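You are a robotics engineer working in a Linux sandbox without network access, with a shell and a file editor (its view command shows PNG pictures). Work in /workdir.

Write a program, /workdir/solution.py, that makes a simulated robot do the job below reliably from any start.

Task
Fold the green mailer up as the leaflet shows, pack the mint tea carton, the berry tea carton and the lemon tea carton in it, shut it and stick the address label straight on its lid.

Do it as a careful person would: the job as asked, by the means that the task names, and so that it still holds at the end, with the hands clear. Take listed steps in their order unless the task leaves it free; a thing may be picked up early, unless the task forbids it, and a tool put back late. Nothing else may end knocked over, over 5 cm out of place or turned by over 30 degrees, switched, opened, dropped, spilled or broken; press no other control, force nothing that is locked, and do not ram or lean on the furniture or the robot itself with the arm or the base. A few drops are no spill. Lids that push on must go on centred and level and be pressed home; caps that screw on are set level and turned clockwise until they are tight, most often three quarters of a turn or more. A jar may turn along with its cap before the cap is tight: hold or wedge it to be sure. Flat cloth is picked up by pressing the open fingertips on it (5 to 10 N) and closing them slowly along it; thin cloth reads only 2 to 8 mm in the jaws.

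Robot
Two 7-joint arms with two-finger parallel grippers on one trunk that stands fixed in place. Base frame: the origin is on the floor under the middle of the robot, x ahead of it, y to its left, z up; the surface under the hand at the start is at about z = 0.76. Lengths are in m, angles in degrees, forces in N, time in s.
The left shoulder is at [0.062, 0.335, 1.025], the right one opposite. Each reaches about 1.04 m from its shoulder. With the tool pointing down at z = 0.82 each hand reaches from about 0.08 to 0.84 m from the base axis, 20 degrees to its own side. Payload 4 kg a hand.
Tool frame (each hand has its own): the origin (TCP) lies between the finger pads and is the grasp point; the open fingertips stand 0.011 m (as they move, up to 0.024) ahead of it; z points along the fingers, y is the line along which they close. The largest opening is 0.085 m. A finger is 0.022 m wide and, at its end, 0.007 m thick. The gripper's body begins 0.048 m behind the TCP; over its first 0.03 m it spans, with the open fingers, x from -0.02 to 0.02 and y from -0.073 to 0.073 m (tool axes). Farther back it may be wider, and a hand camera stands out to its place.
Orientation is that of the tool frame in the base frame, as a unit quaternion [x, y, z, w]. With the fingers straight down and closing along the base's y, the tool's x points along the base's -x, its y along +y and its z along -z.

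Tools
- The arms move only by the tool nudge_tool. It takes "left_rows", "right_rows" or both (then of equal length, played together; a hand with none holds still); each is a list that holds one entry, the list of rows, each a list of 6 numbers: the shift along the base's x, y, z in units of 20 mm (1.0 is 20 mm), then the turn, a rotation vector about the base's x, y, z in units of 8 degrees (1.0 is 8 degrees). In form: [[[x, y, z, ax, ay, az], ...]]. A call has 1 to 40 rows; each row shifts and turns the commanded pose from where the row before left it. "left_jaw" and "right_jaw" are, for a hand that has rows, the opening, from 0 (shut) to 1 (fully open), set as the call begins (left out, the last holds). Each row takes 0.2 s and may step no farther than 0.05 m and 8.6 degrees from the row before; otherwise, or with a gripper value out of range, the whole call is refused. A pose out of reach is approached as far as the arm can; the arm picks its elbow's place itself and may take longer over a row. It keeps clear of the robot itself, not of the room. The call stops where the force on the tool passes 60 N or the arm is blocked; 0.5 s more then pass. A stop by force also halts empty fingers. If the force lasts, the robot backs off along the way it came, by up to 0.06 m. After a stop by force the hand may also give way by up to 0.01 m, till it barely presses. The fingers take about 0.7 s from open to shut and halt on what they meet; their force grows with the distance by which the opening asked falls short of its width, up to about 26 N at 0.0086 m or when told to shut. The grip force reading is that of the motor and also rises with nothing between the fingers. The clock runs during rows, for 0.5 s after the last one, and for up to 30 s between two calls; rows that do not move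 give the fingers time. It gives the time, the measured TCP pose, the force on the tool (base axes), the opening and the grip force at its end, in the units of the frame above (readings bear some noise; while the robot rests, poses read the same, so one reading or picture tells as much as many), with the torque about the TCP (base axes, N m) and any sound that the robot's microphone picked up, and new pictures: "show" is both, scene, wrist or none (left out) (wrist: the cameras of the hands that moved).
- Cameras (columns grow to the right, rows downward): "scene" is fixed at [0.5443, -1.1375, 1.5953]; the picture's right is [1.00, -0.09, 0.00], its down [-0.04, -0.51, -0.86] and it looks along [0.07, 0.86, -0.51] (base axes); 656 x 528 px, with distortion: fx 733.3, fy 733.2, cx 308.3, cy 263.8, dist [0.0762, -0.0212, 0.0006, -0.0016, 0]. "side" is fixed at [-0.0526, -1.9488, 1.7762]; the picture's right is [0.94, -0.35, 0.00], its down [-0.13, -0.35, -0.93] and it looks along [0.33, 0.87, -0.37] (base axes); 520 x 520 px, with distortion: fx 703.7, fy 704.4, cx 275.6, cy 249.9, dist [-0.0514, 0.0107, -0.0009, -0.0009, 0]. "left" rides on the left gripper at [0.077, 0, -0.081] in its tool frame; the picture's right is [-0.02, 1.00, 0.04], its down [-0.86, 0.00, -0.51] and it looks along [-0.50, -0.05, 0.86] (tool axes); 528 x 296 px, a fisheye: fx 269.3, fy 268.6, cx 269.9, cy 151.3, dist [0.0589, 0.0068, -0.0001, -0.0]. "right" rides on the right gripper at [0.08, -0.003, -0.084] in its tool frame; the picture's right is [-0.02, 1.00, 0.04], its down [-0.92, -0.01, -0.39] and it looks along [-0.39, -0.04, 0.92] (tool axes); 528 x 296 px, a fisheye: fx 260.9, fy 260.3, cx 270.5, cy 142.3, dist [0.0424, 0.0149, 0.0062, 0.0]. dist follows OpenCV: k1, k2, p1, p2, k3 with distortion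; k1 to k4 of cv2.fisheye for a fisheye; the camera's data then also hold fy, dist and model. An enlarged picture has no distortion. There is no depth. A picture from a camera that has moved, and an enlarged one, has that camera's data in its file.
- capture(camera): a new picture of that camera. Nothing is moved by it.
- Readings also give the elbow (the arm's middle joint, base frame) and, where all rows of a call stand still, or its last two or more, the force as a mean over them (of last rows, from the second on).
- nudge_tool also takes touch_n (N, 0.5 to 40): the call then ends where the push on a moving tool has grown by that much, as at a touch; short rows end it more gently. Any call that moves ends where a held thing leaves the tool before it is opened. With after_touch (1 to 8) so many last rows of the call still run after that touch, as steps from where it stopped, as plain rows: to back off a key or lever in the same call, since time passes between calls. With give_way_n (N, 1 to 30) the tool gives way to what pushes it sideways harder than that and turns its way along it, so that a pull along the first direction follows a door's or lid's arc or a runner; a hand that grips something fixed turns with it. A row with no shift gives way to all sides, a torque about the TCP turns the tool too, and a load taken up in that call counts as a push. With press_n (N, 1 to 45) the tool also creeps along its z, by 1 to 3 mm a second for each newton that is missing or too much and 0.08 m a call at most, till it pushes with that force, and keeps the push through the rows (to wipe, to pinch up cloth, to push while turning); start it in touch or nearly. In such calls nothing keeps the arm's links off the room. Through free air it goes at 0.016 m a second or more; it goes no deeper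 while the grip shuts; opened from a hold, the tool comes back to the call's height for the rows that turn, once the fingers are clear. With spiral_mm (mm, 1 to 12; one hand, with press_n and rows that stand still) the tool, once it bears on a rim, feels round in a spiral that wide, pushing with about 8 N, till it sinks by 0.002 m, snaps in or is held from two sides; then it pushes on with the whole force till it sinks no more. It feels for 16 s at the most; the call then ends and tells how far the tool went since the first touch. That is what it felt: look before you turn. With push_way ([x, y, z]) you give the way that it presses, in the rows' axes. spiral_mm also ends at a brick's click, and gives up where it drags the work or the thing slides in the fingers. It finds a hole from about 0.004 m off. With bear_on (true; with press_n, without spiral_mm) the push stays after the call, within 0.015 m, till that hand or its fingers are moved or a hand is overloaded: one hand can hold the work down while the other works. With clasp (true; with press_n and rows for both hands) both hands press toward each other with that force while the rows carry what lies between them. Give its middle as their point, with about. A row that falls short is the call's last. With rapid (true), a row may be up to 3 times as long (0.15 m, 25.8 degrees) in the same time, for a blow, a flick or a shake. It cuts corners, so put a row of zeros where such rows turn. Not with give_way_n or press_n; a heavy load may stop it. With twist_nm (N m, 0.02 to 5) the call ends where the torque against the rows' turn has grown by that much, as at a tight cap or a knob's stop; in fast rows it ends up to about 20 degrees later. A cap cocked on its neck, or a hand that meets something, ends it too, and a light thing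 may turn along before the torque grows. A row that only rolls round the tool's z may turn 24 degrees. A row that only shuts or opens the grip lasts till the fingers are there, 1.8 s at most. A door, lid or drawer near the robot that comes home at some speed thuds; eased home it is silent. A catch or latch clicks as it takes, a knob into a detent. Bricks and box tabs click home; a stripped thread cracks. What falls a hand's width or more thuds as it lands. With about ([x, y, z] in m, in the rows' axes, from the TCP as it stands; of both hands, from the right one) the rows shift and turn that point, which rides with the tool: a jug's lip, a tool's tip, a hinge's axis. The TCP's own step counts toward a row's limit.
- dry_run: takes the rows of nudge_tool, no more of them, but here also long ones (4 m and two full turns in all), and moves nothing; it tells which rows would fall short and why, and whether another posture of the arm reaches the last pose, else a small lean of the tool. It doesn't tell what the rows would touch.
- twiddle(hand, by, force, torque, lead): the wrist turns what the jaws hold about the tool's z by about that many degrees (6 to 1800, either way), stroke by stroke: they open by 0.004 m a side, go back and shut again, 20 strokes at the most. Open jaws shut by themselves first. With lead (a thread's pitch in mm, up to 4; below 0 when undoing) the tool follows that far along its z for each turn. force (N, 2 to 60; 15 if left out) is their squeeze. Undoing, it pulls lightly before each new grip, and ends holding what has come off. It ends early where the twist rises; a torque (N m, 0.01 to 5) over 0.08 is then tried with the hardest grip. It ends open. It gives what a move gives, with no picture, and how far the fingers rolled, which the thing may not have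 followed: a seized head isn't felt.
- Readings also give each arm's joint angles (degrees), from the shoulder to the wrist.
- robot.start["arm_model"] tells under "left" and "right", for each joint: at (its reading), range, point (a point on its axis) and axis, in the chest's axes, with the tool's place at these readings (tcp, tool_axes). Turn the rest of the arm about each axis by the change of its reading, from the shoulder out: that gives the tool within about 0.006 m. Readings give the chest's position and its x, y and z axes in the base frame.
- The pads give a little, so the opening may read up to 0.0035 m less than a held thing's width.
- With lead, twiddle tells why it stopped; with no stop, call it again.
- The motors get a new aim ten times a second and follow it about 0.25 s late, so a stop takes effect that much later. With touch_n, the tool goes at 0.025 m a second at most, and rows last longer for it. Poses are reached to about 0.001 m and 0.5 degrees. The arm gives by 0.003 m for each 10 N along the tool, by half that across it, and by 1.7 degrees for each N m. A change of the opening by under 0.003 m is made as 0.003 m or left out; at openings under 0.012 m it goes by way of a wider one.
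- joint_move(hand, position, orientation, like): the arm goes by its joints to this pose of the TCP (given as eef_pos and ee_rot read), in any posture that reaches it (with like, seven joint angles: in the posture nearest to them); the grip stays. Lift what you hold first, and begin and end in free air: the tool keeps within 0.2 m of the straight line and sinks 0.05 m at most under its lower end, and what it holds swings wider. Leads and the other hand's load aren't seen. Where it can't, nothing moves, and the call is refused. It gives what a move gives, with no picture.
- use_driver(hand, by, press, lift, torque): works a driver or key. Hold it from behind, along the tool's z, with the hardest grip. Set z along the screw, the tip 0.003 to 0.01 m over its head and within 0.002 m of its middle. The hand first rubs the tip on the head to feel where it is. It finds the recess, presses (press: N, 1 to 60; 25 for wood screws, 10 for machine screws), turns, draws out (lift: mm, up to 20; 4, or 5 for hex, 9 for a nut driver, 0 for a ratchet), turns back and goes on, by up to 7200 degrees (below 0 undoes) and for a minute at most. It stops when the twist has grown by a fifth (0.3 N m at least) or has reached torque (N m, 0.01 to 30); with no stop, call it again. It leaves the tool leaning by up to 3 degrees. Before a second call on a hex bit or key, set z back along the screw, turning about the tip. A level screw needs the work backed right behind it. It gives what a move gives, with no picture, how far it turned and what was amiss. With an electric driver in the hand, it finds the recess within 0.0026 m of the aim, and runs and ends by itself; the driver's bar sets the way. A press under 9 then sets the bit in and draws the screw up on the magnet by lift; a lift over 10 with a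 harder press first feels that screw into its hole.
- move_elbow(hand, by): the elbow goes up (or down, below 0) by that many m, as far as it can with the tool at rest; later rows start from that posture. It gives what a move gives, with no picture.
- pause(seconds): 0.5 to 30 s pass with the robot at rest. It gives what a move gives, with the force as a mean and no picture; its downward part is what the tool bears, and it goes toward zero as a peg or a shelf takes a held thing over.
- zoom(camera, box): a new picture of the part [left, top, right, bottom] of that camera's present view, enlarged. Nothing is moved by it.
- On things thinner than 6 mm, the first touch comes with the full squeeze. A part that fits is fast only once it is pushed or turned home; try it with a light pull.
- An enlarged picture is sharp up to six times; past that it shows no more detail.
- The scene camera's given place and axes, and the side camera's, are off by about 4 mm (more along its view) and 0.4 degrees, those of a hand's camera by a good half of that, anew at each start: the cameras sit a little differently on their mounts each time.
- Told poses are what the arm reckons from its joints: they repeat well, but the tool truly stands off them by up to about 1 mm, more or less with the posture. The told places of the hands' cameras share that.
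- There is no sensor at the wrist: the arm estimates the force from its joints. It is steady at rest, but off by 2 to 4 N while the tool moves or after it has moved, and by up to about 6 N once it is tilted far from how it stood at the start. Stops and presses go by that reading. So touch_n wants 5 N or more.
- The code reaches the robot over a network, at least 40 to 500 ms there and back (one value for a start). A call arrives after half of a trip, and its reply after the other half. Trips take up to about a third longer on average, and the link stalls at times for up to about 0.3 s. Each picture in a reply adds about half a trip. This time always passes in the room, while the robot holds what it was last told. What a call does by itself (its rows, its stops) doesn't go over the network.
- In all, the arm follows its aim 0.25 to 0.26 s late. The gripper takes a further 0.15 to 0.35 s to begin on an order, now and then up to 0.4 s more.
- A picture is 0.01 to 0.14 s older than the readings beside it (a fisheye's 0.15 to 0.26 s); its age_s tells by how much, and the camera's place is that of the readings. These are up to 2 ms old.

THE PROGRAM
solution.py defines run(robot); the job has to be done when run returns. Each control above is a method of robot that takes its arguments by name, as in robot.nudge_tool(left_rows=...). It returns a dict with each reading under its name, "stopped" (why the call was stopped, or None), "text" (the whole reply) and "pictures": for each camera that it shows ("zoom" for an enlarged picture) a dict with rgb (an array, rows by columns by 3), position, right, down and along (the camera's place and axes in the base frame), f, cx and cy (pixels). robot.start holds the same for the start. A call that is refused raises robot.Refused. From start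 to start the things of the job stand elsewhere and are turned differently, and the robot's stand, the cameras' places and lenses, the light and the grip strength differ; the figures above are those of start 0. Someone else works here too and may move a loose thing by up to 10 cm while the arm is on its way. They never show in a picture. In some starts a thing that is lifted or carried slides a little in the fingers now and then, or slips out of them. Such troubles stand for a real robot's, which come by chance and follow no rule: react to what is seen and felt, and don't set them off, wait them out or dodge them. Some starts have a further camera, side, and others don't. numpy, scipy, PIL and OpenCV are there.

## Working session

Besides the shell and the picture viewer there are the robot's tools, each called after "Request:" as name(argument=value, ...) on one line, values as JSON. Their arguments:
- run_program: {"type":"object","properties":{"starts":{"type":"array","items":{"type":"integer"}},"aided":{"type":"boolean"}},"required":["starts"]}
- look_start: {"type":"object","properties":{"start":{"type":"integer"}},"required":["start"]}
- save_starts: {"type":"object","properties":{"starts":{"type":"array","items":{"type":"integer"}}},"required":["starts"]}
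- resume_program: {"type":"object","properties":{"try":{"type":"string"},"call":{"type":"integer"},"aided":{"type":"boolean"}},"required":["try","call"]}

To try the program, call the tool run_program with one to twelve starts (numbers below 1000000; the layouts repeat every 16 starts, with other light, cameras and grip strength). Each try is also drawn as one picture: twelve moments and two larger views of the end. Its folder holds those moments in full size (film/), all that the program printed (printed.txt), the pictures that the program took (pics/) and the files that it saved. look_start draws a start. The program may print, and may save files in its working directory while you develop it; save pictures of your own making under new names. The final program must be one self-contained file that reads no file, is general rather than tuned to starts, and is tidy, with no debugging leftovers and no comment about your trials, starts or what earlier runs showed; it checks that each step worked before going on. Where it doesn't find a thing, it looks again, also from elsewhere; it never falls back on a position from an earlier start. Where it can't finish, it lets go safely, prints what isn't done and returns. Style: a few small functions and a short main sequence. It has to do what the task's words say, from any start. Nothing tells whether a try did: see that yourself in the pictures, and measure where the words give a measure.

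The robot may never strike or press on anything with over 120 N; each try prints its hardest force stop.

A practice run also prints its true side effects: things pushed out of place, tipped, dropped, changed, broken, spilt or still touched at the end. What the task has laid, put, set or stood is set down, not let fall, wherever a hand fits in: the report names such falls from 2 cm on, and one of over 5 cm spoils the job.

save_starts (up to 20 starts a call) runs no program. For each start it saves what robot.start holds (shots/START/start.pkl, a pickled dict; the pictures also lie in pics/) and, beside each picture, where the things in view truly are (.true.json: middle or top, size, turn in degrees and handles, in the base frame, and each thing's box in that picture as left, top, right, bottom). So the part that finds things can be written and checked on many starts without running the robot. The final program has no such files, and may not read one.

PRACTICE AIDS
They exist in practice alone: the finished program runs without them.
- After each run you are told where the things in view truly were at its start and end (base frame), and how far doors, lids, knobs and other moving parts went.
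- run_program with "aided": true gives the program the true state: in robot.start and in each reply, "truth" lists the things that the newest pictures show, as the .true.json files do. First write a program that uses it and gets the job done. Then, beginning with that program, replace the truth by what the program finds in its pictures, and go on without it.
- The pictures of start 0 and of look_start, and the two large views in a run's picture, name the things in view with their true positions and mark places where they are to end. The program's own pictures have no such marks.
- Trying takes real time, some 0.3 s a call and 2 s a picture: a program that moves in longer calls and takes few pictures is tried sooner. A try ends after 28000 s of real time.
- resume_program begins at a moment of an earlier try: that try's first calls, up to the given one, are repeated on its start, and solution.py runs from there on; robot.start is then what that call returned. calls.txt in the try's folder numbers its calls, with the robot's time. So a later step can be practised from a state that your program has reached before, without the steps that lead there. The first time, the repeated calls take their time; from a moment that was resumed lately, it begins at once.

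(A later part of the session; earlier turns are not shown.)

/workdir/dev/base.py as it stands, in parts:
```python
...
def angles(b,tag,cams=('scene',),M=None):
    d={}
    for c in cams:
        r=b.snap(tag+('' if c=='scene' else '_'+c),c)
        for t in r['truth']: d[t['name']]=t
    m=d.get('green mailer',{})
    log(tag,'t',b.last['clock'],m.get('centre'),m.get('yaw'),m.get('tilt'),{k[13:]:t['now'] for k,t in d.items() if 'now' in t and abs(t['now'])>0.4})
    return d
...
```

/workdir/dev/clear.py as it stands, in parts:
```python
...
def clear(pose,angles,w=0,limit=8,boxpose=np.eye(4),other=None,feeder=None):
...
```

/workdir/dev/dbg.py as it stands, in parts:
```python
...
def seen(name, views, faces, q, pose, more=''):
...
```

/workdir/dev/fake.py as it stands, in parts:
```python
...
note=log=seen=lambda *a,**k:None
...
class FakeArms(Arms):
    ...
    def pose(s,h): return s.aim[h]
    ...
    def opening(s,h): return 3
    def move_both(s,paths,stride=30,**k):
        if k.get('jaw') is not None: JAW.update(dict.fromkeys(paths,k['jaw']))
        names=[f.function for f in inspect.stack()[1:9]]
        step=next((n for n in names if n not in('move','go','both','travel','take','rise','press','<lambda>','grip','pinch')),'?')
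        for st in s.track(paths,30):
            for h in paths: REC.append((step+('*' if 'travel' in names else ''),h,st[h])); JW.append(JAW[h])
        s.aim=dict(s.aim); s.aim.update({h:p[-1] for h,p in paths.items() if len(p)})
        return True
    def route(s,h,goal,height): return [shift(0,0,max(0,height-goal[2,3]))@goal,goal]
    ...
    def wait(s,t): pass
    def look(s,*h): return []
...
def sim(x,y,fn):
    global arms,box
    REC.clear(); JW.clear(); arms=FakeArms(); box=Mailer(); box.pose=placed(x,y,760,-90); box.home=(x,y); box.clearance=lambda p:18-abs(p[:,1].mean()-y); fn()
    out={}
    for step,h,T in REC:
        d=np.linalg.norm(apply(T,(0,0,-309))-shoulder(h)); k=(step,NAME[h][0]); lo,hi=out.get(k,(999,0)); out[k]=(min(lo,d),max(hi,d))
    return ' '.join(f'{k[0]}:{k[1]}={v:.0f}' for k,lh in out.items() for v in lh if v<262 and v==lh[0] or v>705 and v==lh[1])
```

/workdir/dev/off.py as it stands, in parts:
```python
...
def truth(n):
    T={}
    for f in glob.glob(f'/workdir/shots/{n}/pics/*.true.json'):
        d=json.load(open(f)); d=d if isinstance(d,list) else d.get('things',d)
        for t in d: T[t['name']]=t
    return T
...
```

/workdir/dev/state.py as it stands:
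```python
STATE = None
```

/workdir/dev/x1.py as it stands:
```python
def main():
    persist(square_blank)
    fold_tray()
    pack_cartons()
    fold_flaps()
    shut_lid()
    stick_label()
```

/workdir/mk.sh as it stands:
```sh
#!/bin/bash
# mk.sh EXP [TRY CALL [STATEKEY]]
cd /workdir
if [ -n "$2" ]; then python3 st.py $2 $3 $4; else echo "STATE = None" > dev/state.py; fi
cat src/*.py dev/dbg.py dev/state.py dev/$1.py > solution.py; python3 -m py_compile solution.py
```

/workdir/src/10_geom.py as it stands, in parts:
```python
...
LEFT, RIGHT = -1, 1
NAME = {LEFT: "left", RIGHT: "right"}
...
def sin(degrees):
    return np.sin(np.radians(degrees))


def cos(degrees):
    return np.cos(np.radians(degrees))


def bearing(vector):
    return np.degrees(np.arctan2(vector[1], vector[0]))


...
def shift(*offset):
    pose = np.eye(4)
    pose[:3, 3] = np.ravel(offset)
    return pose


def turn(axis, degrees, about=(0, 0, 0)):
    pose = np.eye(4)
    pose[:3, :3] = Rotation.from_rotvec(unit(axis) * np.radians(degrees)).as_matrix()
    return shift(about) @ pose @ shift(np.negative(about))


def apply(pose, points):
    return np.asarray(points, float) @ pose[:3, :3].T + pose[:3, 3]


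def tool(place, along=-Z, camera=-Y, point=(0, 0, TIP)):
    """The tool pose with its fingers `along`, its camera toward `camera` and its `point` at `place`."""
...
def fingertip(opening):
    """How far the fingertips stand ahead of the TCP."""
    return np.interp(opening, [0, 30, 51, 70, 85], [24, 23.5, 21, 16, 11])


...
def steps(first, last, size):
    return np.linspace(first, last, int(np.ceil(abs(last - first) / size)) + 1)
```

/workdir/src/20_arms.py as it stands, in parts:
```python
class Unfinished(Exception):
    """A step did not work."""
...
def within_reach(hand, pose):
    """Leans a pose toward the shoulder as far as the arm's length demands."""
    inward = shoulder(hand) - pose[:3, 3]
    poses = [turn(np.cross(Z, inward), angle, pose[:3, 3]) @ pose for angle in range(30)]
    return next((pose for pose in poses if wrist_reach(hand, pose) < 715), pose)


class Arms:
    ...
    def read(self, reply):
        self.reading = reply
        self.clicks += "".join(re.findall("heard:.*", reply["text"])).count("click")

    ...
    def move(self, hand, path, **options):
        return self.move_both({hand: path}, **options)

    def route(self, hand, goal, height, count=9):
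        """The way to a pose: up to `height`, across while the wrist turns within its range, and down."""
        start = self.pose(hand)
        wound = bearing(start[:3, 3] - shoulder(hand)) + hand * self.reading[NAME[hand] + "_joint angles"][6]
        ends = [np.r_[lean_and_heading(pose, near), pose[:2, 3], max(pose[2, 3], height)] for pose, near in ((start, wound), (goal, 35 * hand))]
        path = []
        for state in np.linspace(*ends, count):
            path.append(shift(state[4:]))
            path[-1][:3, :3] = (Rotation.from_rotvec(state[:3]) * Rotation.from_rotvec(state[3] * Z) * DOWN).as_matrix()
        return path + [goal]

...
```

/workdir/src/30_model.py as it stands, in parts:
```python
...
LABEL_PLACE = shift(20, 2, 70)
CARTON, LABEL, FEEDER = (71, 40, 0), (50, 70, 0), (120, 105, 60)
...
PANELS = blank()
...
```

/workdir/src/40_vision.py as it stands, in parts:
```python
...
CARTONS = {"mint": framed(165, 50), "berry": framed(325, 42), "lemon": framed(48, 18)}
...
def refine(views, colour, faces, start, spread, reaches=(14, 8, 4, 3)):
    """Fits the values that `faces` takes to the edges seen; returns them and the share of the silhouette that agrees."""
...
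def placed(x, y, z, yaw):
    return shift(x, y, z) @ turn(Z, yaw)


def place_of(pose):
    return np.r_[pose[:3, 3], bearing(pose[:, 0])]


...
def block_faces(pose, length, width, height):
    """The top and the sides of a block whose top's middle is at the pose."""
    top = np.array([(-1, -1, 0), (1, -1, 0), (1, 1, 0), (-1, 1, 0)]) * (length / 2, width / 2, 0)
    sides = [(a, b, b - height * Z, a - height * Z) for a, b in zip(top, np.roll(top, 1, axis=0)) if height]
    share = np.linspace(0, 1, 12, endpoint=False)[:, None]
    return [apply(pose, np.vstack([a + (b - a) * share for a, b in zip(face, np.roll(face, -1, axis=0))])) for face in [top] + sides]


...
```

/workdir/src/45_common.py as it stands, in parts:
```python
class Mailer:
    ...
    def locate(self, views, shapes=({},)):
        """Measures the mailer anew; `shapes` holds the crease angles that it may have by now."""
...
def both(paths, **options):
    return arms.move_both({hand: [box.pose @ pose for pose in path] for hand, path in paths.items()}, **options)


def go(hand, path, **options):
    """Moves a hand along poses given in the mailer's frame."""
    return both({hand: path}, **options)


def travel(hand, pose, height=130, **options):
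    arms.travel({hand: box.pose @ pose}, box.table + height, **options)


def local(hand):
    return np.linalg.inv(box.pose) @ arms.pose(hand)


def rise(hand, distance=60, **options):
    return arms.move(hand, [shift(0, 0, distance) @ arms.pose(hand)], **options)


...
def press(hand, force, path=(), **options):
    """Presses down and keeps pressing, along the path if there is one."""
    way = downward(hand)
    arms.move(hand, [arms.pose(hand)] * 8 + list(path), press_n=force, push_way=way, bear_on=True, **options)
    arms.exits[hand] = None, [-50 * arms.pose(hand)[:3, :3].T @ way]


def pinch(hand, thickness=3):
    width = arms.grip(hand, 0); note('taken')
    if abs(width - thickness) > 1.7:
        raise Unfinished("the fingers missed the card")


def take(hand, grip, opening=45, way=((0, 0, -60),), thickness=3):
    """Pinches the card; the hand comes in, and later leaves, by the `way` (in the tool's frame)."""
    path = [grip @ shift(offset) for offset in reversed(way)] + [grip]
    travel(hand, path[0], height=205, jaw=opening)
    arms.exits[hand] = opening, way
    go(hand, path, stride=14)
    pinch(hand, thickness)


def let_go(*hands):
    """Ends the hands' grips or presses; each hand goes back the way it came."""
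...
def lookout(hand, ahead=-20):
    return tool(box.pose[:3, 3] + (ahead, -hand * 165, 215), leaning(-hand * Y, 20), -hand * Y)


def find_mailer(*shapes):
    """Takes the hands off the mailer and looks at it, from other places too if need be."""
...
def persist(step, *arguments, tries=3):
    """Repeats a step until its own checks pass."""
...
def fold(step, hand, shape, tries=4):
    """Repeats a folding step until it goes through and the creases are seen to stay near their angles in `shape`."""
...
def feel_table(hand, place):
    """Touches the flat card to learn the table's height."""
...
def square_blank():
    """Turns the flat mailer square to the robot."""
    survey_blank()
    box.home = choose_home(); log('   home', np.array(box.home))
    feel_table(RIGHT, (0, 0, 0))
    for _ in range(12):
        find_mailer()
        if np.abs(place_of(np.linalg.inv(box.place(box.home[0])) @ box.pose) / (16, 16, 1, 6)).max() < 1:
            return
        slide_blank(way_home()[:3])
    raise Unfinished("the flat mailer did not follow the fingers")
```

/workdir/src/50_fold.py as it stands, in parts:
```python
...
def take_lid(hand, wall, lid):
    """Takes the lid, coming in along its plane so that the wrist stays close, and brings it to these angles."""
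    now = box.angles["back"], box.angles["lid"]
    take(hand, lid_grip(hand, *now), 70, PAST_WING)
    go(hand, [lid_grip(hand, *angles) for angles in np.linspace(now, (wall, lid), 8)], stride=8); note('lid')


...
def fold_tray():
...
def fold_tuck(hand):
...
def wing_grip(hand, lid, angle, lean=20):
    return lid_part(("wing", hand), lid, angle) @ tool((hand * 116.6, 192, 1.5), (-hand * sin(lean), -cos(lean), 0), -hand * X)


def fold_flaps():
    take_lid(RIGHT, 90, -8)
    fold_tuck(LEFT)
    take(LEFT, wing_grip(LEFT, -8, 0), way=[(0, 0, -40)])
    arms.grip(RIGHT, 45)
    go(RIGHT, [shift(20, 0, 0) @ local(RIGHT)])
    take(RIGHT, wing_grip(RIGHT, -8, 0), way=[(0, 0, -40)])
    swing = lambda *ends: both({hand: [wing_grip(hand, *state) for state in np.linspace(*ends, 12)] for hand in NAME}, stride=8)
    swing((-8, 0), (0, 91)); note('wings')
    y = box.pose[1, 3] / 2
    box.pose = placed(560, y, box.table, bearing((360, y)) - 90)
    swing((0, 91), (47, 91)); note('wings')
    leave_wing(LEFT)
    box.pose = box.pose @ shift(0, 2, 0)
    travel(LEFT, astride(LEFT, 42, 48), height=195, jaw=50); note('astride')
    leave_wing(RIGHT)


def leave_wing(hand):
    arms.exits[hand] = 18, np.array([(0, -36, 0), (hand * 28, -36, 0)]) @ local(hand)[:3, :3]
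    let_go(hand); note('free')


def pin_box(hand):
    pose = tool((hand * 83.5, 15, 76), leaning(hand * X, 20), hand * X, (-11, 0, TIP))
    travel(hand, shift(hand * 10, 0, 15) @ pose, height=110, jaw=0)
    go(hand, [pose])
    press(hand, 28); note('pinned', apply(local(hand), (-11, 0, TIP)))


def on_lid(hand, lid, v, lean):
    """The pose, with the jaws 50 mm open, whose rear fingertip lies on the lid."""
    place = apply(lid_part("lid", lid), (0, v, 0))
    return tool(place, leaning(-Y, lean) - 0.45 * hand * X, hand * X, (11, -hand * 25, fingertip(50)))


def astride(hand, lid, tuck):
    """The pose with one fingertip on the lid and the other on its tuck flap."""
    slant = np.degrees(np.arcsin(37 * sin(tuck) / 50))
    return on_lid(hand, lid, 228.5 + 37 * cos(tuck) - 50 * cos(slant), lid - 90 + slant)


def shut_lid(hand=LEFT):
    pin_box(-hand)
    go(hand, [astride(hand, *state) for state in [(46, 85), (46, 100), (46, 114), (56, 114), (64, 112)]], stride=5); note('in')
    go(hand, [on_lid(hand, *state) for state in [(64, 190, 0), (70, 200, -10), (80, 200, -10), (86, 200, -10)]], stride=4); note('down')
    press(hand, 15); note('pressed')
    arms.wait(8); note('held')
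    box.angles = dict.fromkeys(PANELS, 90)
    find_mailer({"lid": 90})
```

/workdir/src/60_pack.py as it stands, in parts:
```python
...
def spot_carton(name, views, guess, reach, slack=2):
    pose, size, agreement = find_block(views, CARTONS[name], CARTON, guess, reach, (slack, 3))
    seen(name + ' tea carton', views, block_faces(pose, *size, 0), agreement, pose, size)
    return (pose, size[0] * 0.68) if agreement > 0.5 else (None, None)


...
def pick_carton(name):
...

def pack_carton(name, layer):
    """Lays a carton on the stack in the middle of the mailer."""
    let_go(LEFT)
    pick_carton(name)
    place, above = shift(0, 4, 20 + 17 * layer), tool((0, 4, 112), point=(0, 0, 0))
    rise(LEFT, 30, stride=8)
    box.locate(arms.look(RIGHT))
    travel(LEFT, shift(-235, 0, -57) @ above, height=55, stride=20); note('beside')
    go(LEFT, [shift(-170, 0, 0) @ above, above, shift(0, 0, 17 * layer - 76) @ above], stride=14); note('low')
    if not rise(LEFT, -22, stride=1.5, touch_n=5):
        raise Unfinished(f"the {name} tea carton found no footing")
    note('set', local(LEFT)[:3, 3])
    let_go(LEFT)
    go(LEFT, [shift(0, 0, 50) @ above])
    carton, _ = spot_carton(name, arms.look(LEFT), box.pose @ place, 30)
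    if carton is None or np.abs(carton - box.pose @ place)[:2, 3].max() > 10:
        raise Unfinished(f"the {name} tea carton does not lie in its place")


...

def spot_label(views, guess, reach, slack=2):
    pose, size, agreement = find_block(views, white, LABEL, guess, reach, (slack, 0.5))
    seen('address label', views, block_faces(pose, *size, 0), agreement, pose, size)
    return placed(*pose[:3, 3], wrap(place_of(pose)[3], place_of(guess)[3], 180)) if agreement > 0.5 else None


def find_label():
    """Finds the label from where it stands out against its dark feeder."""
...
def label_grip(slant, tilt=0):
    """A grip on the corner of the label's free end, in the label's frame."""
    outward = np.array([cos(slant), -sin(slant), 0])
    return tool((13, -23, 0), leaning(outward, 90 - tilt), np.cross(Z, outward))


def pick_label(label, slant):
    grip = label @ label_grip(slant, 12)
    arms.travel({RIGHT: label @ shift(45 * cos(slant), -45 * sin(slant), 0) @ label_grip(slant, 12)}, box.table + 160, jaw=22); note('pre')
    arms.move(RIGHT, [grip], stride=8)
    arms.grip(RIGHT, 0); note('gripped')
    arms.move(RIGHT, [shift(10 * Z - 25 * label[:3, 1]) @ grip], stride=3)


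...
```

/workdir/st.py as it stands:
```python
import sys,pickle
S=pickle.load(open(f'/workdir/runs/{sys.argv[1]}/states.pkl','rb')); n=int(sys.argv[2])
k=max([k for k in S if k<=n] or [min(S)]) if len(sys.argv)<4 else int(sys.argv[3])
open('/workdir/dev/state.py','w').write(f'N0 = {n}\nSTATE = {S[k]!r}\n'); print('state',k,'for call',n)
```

View /workdir/pics/a.png

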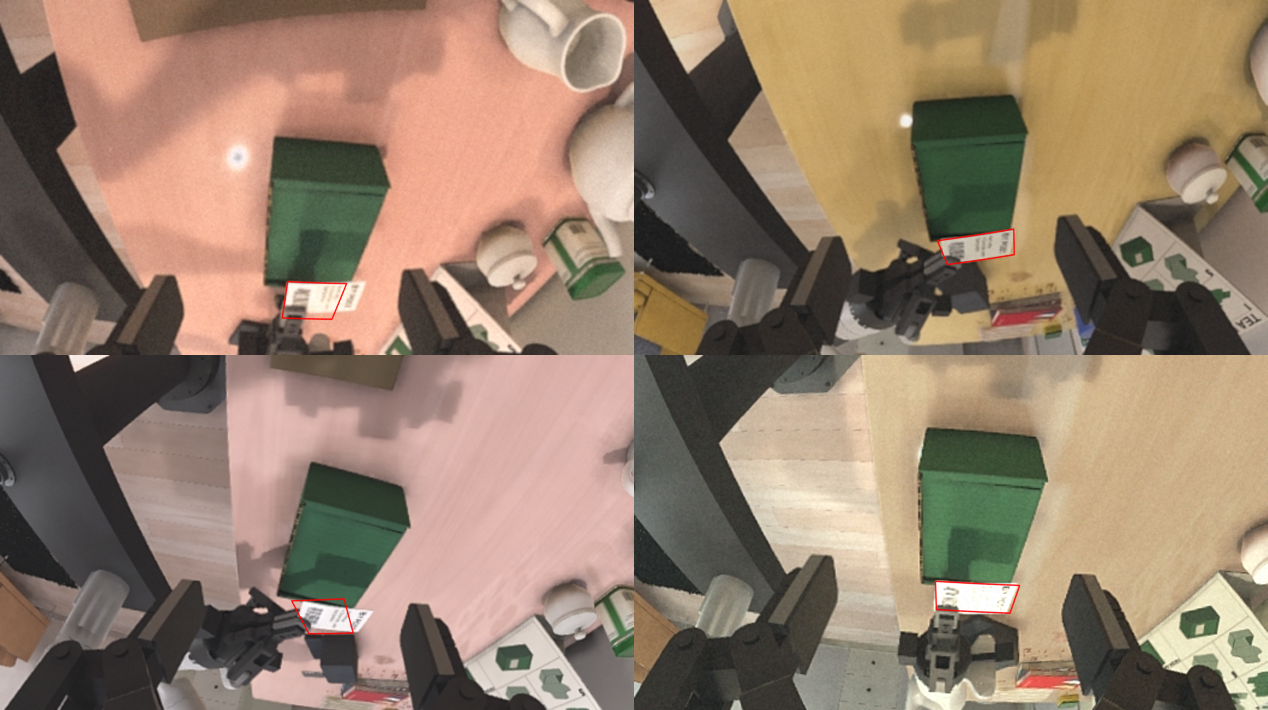

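```bash
cd /workdir && python3 - <<'E'
def sub(s,a,b):
    assert s.count(a)==1,(s.count(a),a); return s.replace(a,b)
s=open('src/20_arms.py').read()
s=sub(s,'''            if max(map(float, re.findall(r"short by ([\\d.]+) m", self.reading["text"])), default=0) > 0.012:
                raise Unfinished("a hand could not reach its place")
''','')
s=sub(s,"poses = [turn(np.cross(Z, inward), angle, pose[:3, 3]) @ pose for angle in range(30)]","poses = (turn(np.cross(Z, inward), angle, pose[:3, 3]) @ pose for angle in range(45))")
s=sub(s,"        return path + [goal]","        return [within_reach(hand, pose) for pose in path] + [goal]")
open('src/20_arms.py','w').write(s)

s=open('src/45_common.py').read()
s=sub(s,'''    go(hand, path, stride=14)
    pinch(hand, thickness)''','''    if go(hand, path, stride=5, touch_n=14):
        raise Unfinished("the fingers ran into the card")
    pinch(hand, thickness)''')
s=sub(s,"    feel_table(RIGHT, (0, 0, 0))","    feel_table(LEFT if box.pose[1, 3] > 0 else RIGHT, (0, 0, 0))")
open('src/45_common.py','w').write(s)

s=open('src/50_fold.py').read()
a=s.index("def fold_flaps():"); b=s.index("def leave_wing")
s=s[:a]+'''def tuck_in_wings(hand):
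    """Bends both wings square and swings the lid half shut by them. The other hand comes from holding the lid."""
    take(hand, wing_grip(hand, -8, box.angles["wing", hand]), way=[(0, 0, -40)])
    arms.exits[-hand] = 45, [(-4, 0, -20)]
    let_go(-hand)
    take(-hand, wing_grip(-hand, -8, box.angles["wing", -hand]), way=[(0, 0, -40)])
    both({side: [wing_grip(side, *state) for state in np.linspace((-8, box.angles["wing", side]), (0, 91), 12)] for side in NAME}, stride=8); note('wings')
    box.pose = placed(575, np.clip(0, box.home[1] - 115, box.home[1] + 115), box.table, -90)
    both({side: [wing_grip(side, lid, 91) for lid in steps(0, 47, 4)] for side in NAME}, stride=8); note('wings')
    leave_wing(hand)


'''+s[b:]
s=s[:s.index("def shut_lid")]+'''def shut_lid(hand):
    if box.angles["lid"] < 35:
        take_lid(-hand, 90, -8)
        if box.angles["tuck"] < 25:
            fold_tuck(hand)
        tuck_in_wings(hand)
    box.pose = box.pose @ shift(0, 2, 0)
    travel(hand, astride(hand, 42, 48), height=195, jaw=50); note('astride')
    if arms.holding[-hand]:
        leave_wing(-hand)
    pin_box(-hand)
    go(hand, [astride(hand, *state) for state in [(46, 85), (46, 100), (46, 114), (56, 114), (64, 112)]], stride=5); note('in')
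    go(hand, [on_lid(hand, *state) for state in [(64, 190, 0), (70, 200, -10), (80, 200, -10), (86, 200, -10)]], stride=4); note('down')
    press(hand, 15); note('pressed', apply(local(hand), (11, -hand * 25, fingertip(50))))
    arms.wait(8)


def shut_mailer():
    shut = dict.fromkeys(["lid", "tuck", ("wing", LEFT), ("wing", RIGHT)], 90)
    fold(shut_lid, LEFT, shut)
    box.angles |= shut
'''
open('src/50_fold.py','w').write(s)

s=open('src/60_pack.py').read()
a=s.index("def pack_carton(name"); b=s.index("def spot_label")
s=s[:a]+'''def set_carton(name, layer):
    """Carries a carton over the side wall and lowers it until it rests on the stack."""
    above = tool((0, 4, 112), point=(0, 0, 0))
    rise(LEFT, 30, stride=8)
    box.locate(arms.look(RIGHT))
    travel(LEFT, shift(-235, 0, -57) @ above, height=55, stride=20); note('beside')
    go(LEFT, [shift(-170, 0, 0) @ above, above], stride=14)
    go(LEFT, [shift(0, 0, 17 * layer - 76) @ above], stride=5, touch_n=6) or rise(LEFT, -50, stride=1.5, touch_n=5); note('set', local(LEFT)[:3, 3])
    if local(LEFT)[2, 3] > 78:
        raise Unfinished(f"the {name} tea carton caught on the mailer's rim")
    let_go(LEFT)


def stacked(name, layer):
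    place = box.pose @ shift(0, 4, 20 + 17 * layer)
    travel(LEFT, tool((0, 0, 138)), height=150)
    carton, _ = spot_carton(name, arms.look(LEFT), place, 30)
    return carton is not None and np.abs(carton - place)[:2, 3].max() < 12


def pack_carton(name, layer):
    let_go(LEFT)
    pick_carton(name)
    set_carton(name, layer)
    if not stacked(name, layer):
        raise Unfinished(f"the {name} tea carton does not lie in its place")


def pack_cartons():
    find_mailer()
    for layer, name in enumerate(CARTONS):
        persist(pack_carton, name, layer)
    find_mailer()


'''+s[b:]
s=s[:s.index("def pick_label")]+'''def pick_label():
    """Peels the label off its feeder and returns the slant of the grip."""
    let_go(RIGHT)
    label = find_label()
    slant = np.clip(place_of(label)[3] + 112, 0, 45)
    grip, back = label @ label_grip(slant, 12), (0, 9, -44)
    arms.travel({RIGHT: grip @ shift(back)}, box.table + 160, jaw=22); note('pre')
    arms.exits[RIGHT] = 22, [back]
    arms.move(RIGHT, [grip], stride=5, touch_n=10)
    arms.grip(RIGHT, 0); note('gripped')
    arms.move(RIGHT, [shift(10 * Z - 25 * label[:3, 1]) @ grip], stride=3); note('peeled')
    if not 0.15 < arms.opening(RIGHT) < 1.5:
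        raise Unfinished("the fingers missed the address label")
    return slant


def fingers_on_label(u, v, height):
    return LABEL_PLACE @ tool((u, v, height), -Z, -X)


def label_slip(views, pose):
    """How far the label is seen to have slid from the pose in which the fingers should hold it."""
    faces = lambda values: block_faces(pose @ placed(*values), *LABEL)
    values, agreement = refine(views, white, faces, np.zeros(4), [5, 5, 1, 8]); seen('address label', views, faces(values), agreement, pose @ placed(*values), values)
    return placed(*values[:2], 0, values[3]) if agreement > 0.5 and np.abs(values).max() > 5 else np.eye(4)


def lay_label(slant):
    """Brings the label's far corner down on the lid, pins it there and draws the holding fingers out."""
    grip = label_grip(slant)
    laid = LABEL_PLACE @ turn(-grip[:3, 0], 3 + bearing((48 + 38 * cos(slant) + 58 * sin(slant), 33)), (-25, 35, 0))
    arms.travel({LEFT: lookout(LEFT)}, box.table + 215)
    box.locate(arms.look(LEFT))
    travel(RIGHT, shift(0, 0, 12) @ laid @ grip, height=140); note('shown')
    travel(LEFT, fingers_on_label(-5, 0, 95), height=200, jaw=85)
    laid = laid @ np.linalg.inv(label_slip(arms.look(LEFT), arms.pose(RIGHT) @ np.linalg.inv(grip))) @ grip
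    go(RIGHT, [shift(0, 0, 12) @ laid, shift(0, 0, 1.5) @ laid], stride=6); note('laid')
    travel(LEFT, fingers_on_label(-16, 27, 8), jaw=0)
    arms.grip(RIGHT, 8)
    press(LEFT, 12); note('pressed')
    go(RIGHT, [shift(25 * cos(slant), -25 * sin(slant), 4) @ laid], stride=2)
    arms.exits[RIGHT] = None, [(0, 0, -30)]
    let_go(RIGHT); note('out')


def stick_label():
    lay_label(persist(pick_label))
    for u, v in ((12, 25), (12, 8), (-12, 8), (-12, -8), (12, -8), (12, -25), (-12, -25)):
        go(LEFT, [shift(0, 0, 25) @ local(LEFT), fingers_on_label(u, v, 20)])
        go(LEFT, [fingers_on_label(u, v, 2)])
        press(LEFT, 12)
    find_mailer({"lid": 90}, {"lid": 65})
    label = spot_label(arms.look(*NAME), box.pose @ LABEL_PLACE, 60)
    if box.angles["lid"] < 75:
        raise Unfinished("the lid has come open")
    if label is None or abs(place_of(np.linalg.inv(box.pose) @ label)[3]) > 5:
        raise Unfinished("the address label was not seen straight on the lid")
'''
open('src/60_pack.py','w').write(s)
open('dev/x1.py','w').write('''def main():
    persist(square_blank)
    fold_tray()
    pack_cartons()
    shut_mailer()
    stick_label()
''')
E
cat > /tmp/g.py <<'E'
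exec(open('/workdir/dev/clear.py').read())
exec(open('/workdir/dev/fake.py').read())
label_slip=lambda *a: np.eye(4)
for sl in (0,45):
    g=label_grip(sl,12); print('back',(g@shift(0,9,-44)-g)[:3,3])
    def a(): fold_tray(); shut_mailer(); lay_label(sl)
    for x,y in ((485,-120),(540,115)): print(y,sim(x,y,a))
    grip = label_grip(sl); laid = LABEL_PLACE @ turn(-grip[:3, 0], 3 + bearing((48 + 38 * cos(sl) + 58 * sin(sl), 33)), (-25, 35, 0))
    print(clear(fingers_on_label(-5,0,95),dict.fromkeys(PANELS,90),85,20,other=(shift(0,0,12)@laid@grip,0)))
E
python3 /tmp/g.py; grep -h -E " (pre|gripped) |see address" runs/053_start{17,20,26}/log.txt | cut -c1-140 | grep -v "q=0.[34]"; python3 - <<'E'
exec(open('/workdir/dev/off.py').read())
print([(n,round(truth(n)['address label']['yaw']),[round(v*1000) for v in truth(n)['address label']['centre'][:2]]) for n in range(16)])
E
```

```text
back [45.  0.  0.]
#329 [35] see address q=1.00 [ 399.2 -109.    73.9  -17. ] err [ 0.4 -1.6 -2.3 -0.1] tilt 0 size 50x70 [49.8 70. ]
#332 [36] see address q=1.00 [ 399.3 -107.8   72.4  -17. ] err [ 0.1 -0.4 -3.8 -0.1] tilt 0 size 50x70 [50.  70.2]
#334 pre r F(-1,-1,-2) e(1,0,-0) w21.6 box(3,2,1,0,t0) F=89 Lw=89 lid=91 
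#336 gripped r F(3,-3,6) e(1,0,4) w0.4 box(3,2,1,0,t0) F=89 Lw=89 lid=91 
#383 [40] see address q=1.00 [23.6  1.8 67.  -1. ] err [ 0.4 -0.5 -3.2 -0.2] tilt 3 size 50x70 [50.1 70.1]
#329 [35] see address q=0.88 [360.5 -77.2  74.9  15.3] err [-0.3 -0.8 -1.  -0.2] tilt 0 size 50x70 [50. 70.]
#332 [36] see address q=0.86 [361.  -76.4  73.9  15.5] err [ 0.5 -0.1 -2.   0. ] tilt 0 size 50x70 [50.1 70.2]
#334 pre r F(-1,0,-1) e(1,-1,-1) w21.8 box(-0,0,2,-0,t0) F=89 Lw=89 lid=91 tuck=88 
#336 gripped r F(-1,0,5) e(-1,-0,4) w0.7 box(-0,0,2,-0,t0) F=89 Lw=89 lid=91 tuck=88 
#384 [41] see address q=1.00 [21.   1.8 67.8  1.2] err [-0.2  1.  -3.1  0.7] tilt 3 size 50x70 [50.1 70. ]
#332 [36] see address q=1.00 [339.7   9.4  75.3 -34.4] err [ 0.1  0.2 -1.  -0.2] tilt 0 size 50x70 [50.  70.1]
#335 [37] see address q=0.98 [339.6  10.   74.3 -34.4] err [-0.3  0.7 -2.  -0.2] tilt 0 size 50x70 [50.1 70.3]
#337 pre r F(3,-2,4) e(1,0,-0) w21.8 box(-1,1,1,-0,t0) F=89 Lw=89 lid=91 tuck=88 
#339 gripped r F(4,-2,4) e(-0,-0,2) w0.4 box(-1,1,1,-0,t0) F=89 Lw=89 lid=91 tuck=88 
#386 [41] see address q=1.00 [18.9 -0.  68.5  1.4] err [ 1.2  0.1 -1.8  0.7] tilt 3 size 50x70 [50.1 70.2]
[(0, -115, [535, -247]), (1, -115, [400, -415]), (2, -93, [565, -190]), (3, -110, [506, -268]), (4, -75, [482, -356]), (5, -123, [539, -262]), (6, -77, [543, -449]), (7, -99, [474, -358]), (8, -76, [445, -289]), (9, -93, [528, -276]), (10, -125, [564, -339]), (11, -92, [388, -254]), (12, -101, [487, -322]), (13, -51, [494, -385]), (14, -102, [430, -241]), (15, -108, [449, -286])]Traceback (most recent call last):
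  File "/tmp/g.py", line 7, in <module>
    for x,y in ((485,-120),(540,115)): print(y,sim(x,y,a))
                                               ~~~^^^^^^^
  File "<string>", line 35, in sim
  File "/tmp/g.py", line 6, in a
    def a(): fold_tray(); shut_mailer(); lay_label(sl)
             ~~~~~~~~~^^
  File "<string>", line 219, in fold_tray
  File "<string>", line 139, in fold
  File "<string>", line 133, in fold
  File "<string>", line 91, in fold_back_wall
  File "<string>", line 54, in take_front
  File "<string>", line 87, in take
Unfinished: the fingers ran into the card
```

```bash
cd /workdir && sed -i 's/^        return True$/        return k.get("touch_n",99)<10/' dev/fake.py && sed -i 's/def spot_label(views, guess, reach, slack=2):/def spot_label(views, guess, reach):/; s/reach, (slack, 0.5))/reach, (0.15, 0.5))/' src/60_pack.py && python3 /tmp/g.py
```

```text
back [45.  0.  0.]
-120 fold_back_wall*:r=721 fold_back_wall:r=720 fold_ears:l=712 take_lid*:r=706 take_lid:r=706
115 fold_back_wall*:r=716 fold_back_wall:r=715 bend_back:r=711 fold_ears:r=708

back [ 32. -32.   0.]
-120 let_go:r=245 fold_back_wall*:r=721 fold_back_wall:r=720 fold_ears:l=712 take_lid*:r=706 take_lid:r=706
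115 fold_back_wall*:r=716 fold_back_wall:r=715 bend_back:r=711 let_go:r=246 fold_ears:r=708
OTHER:17(pad)
```

```bash
cd /workdir && ./mk.sh x1; nproc
```

```text
2
```

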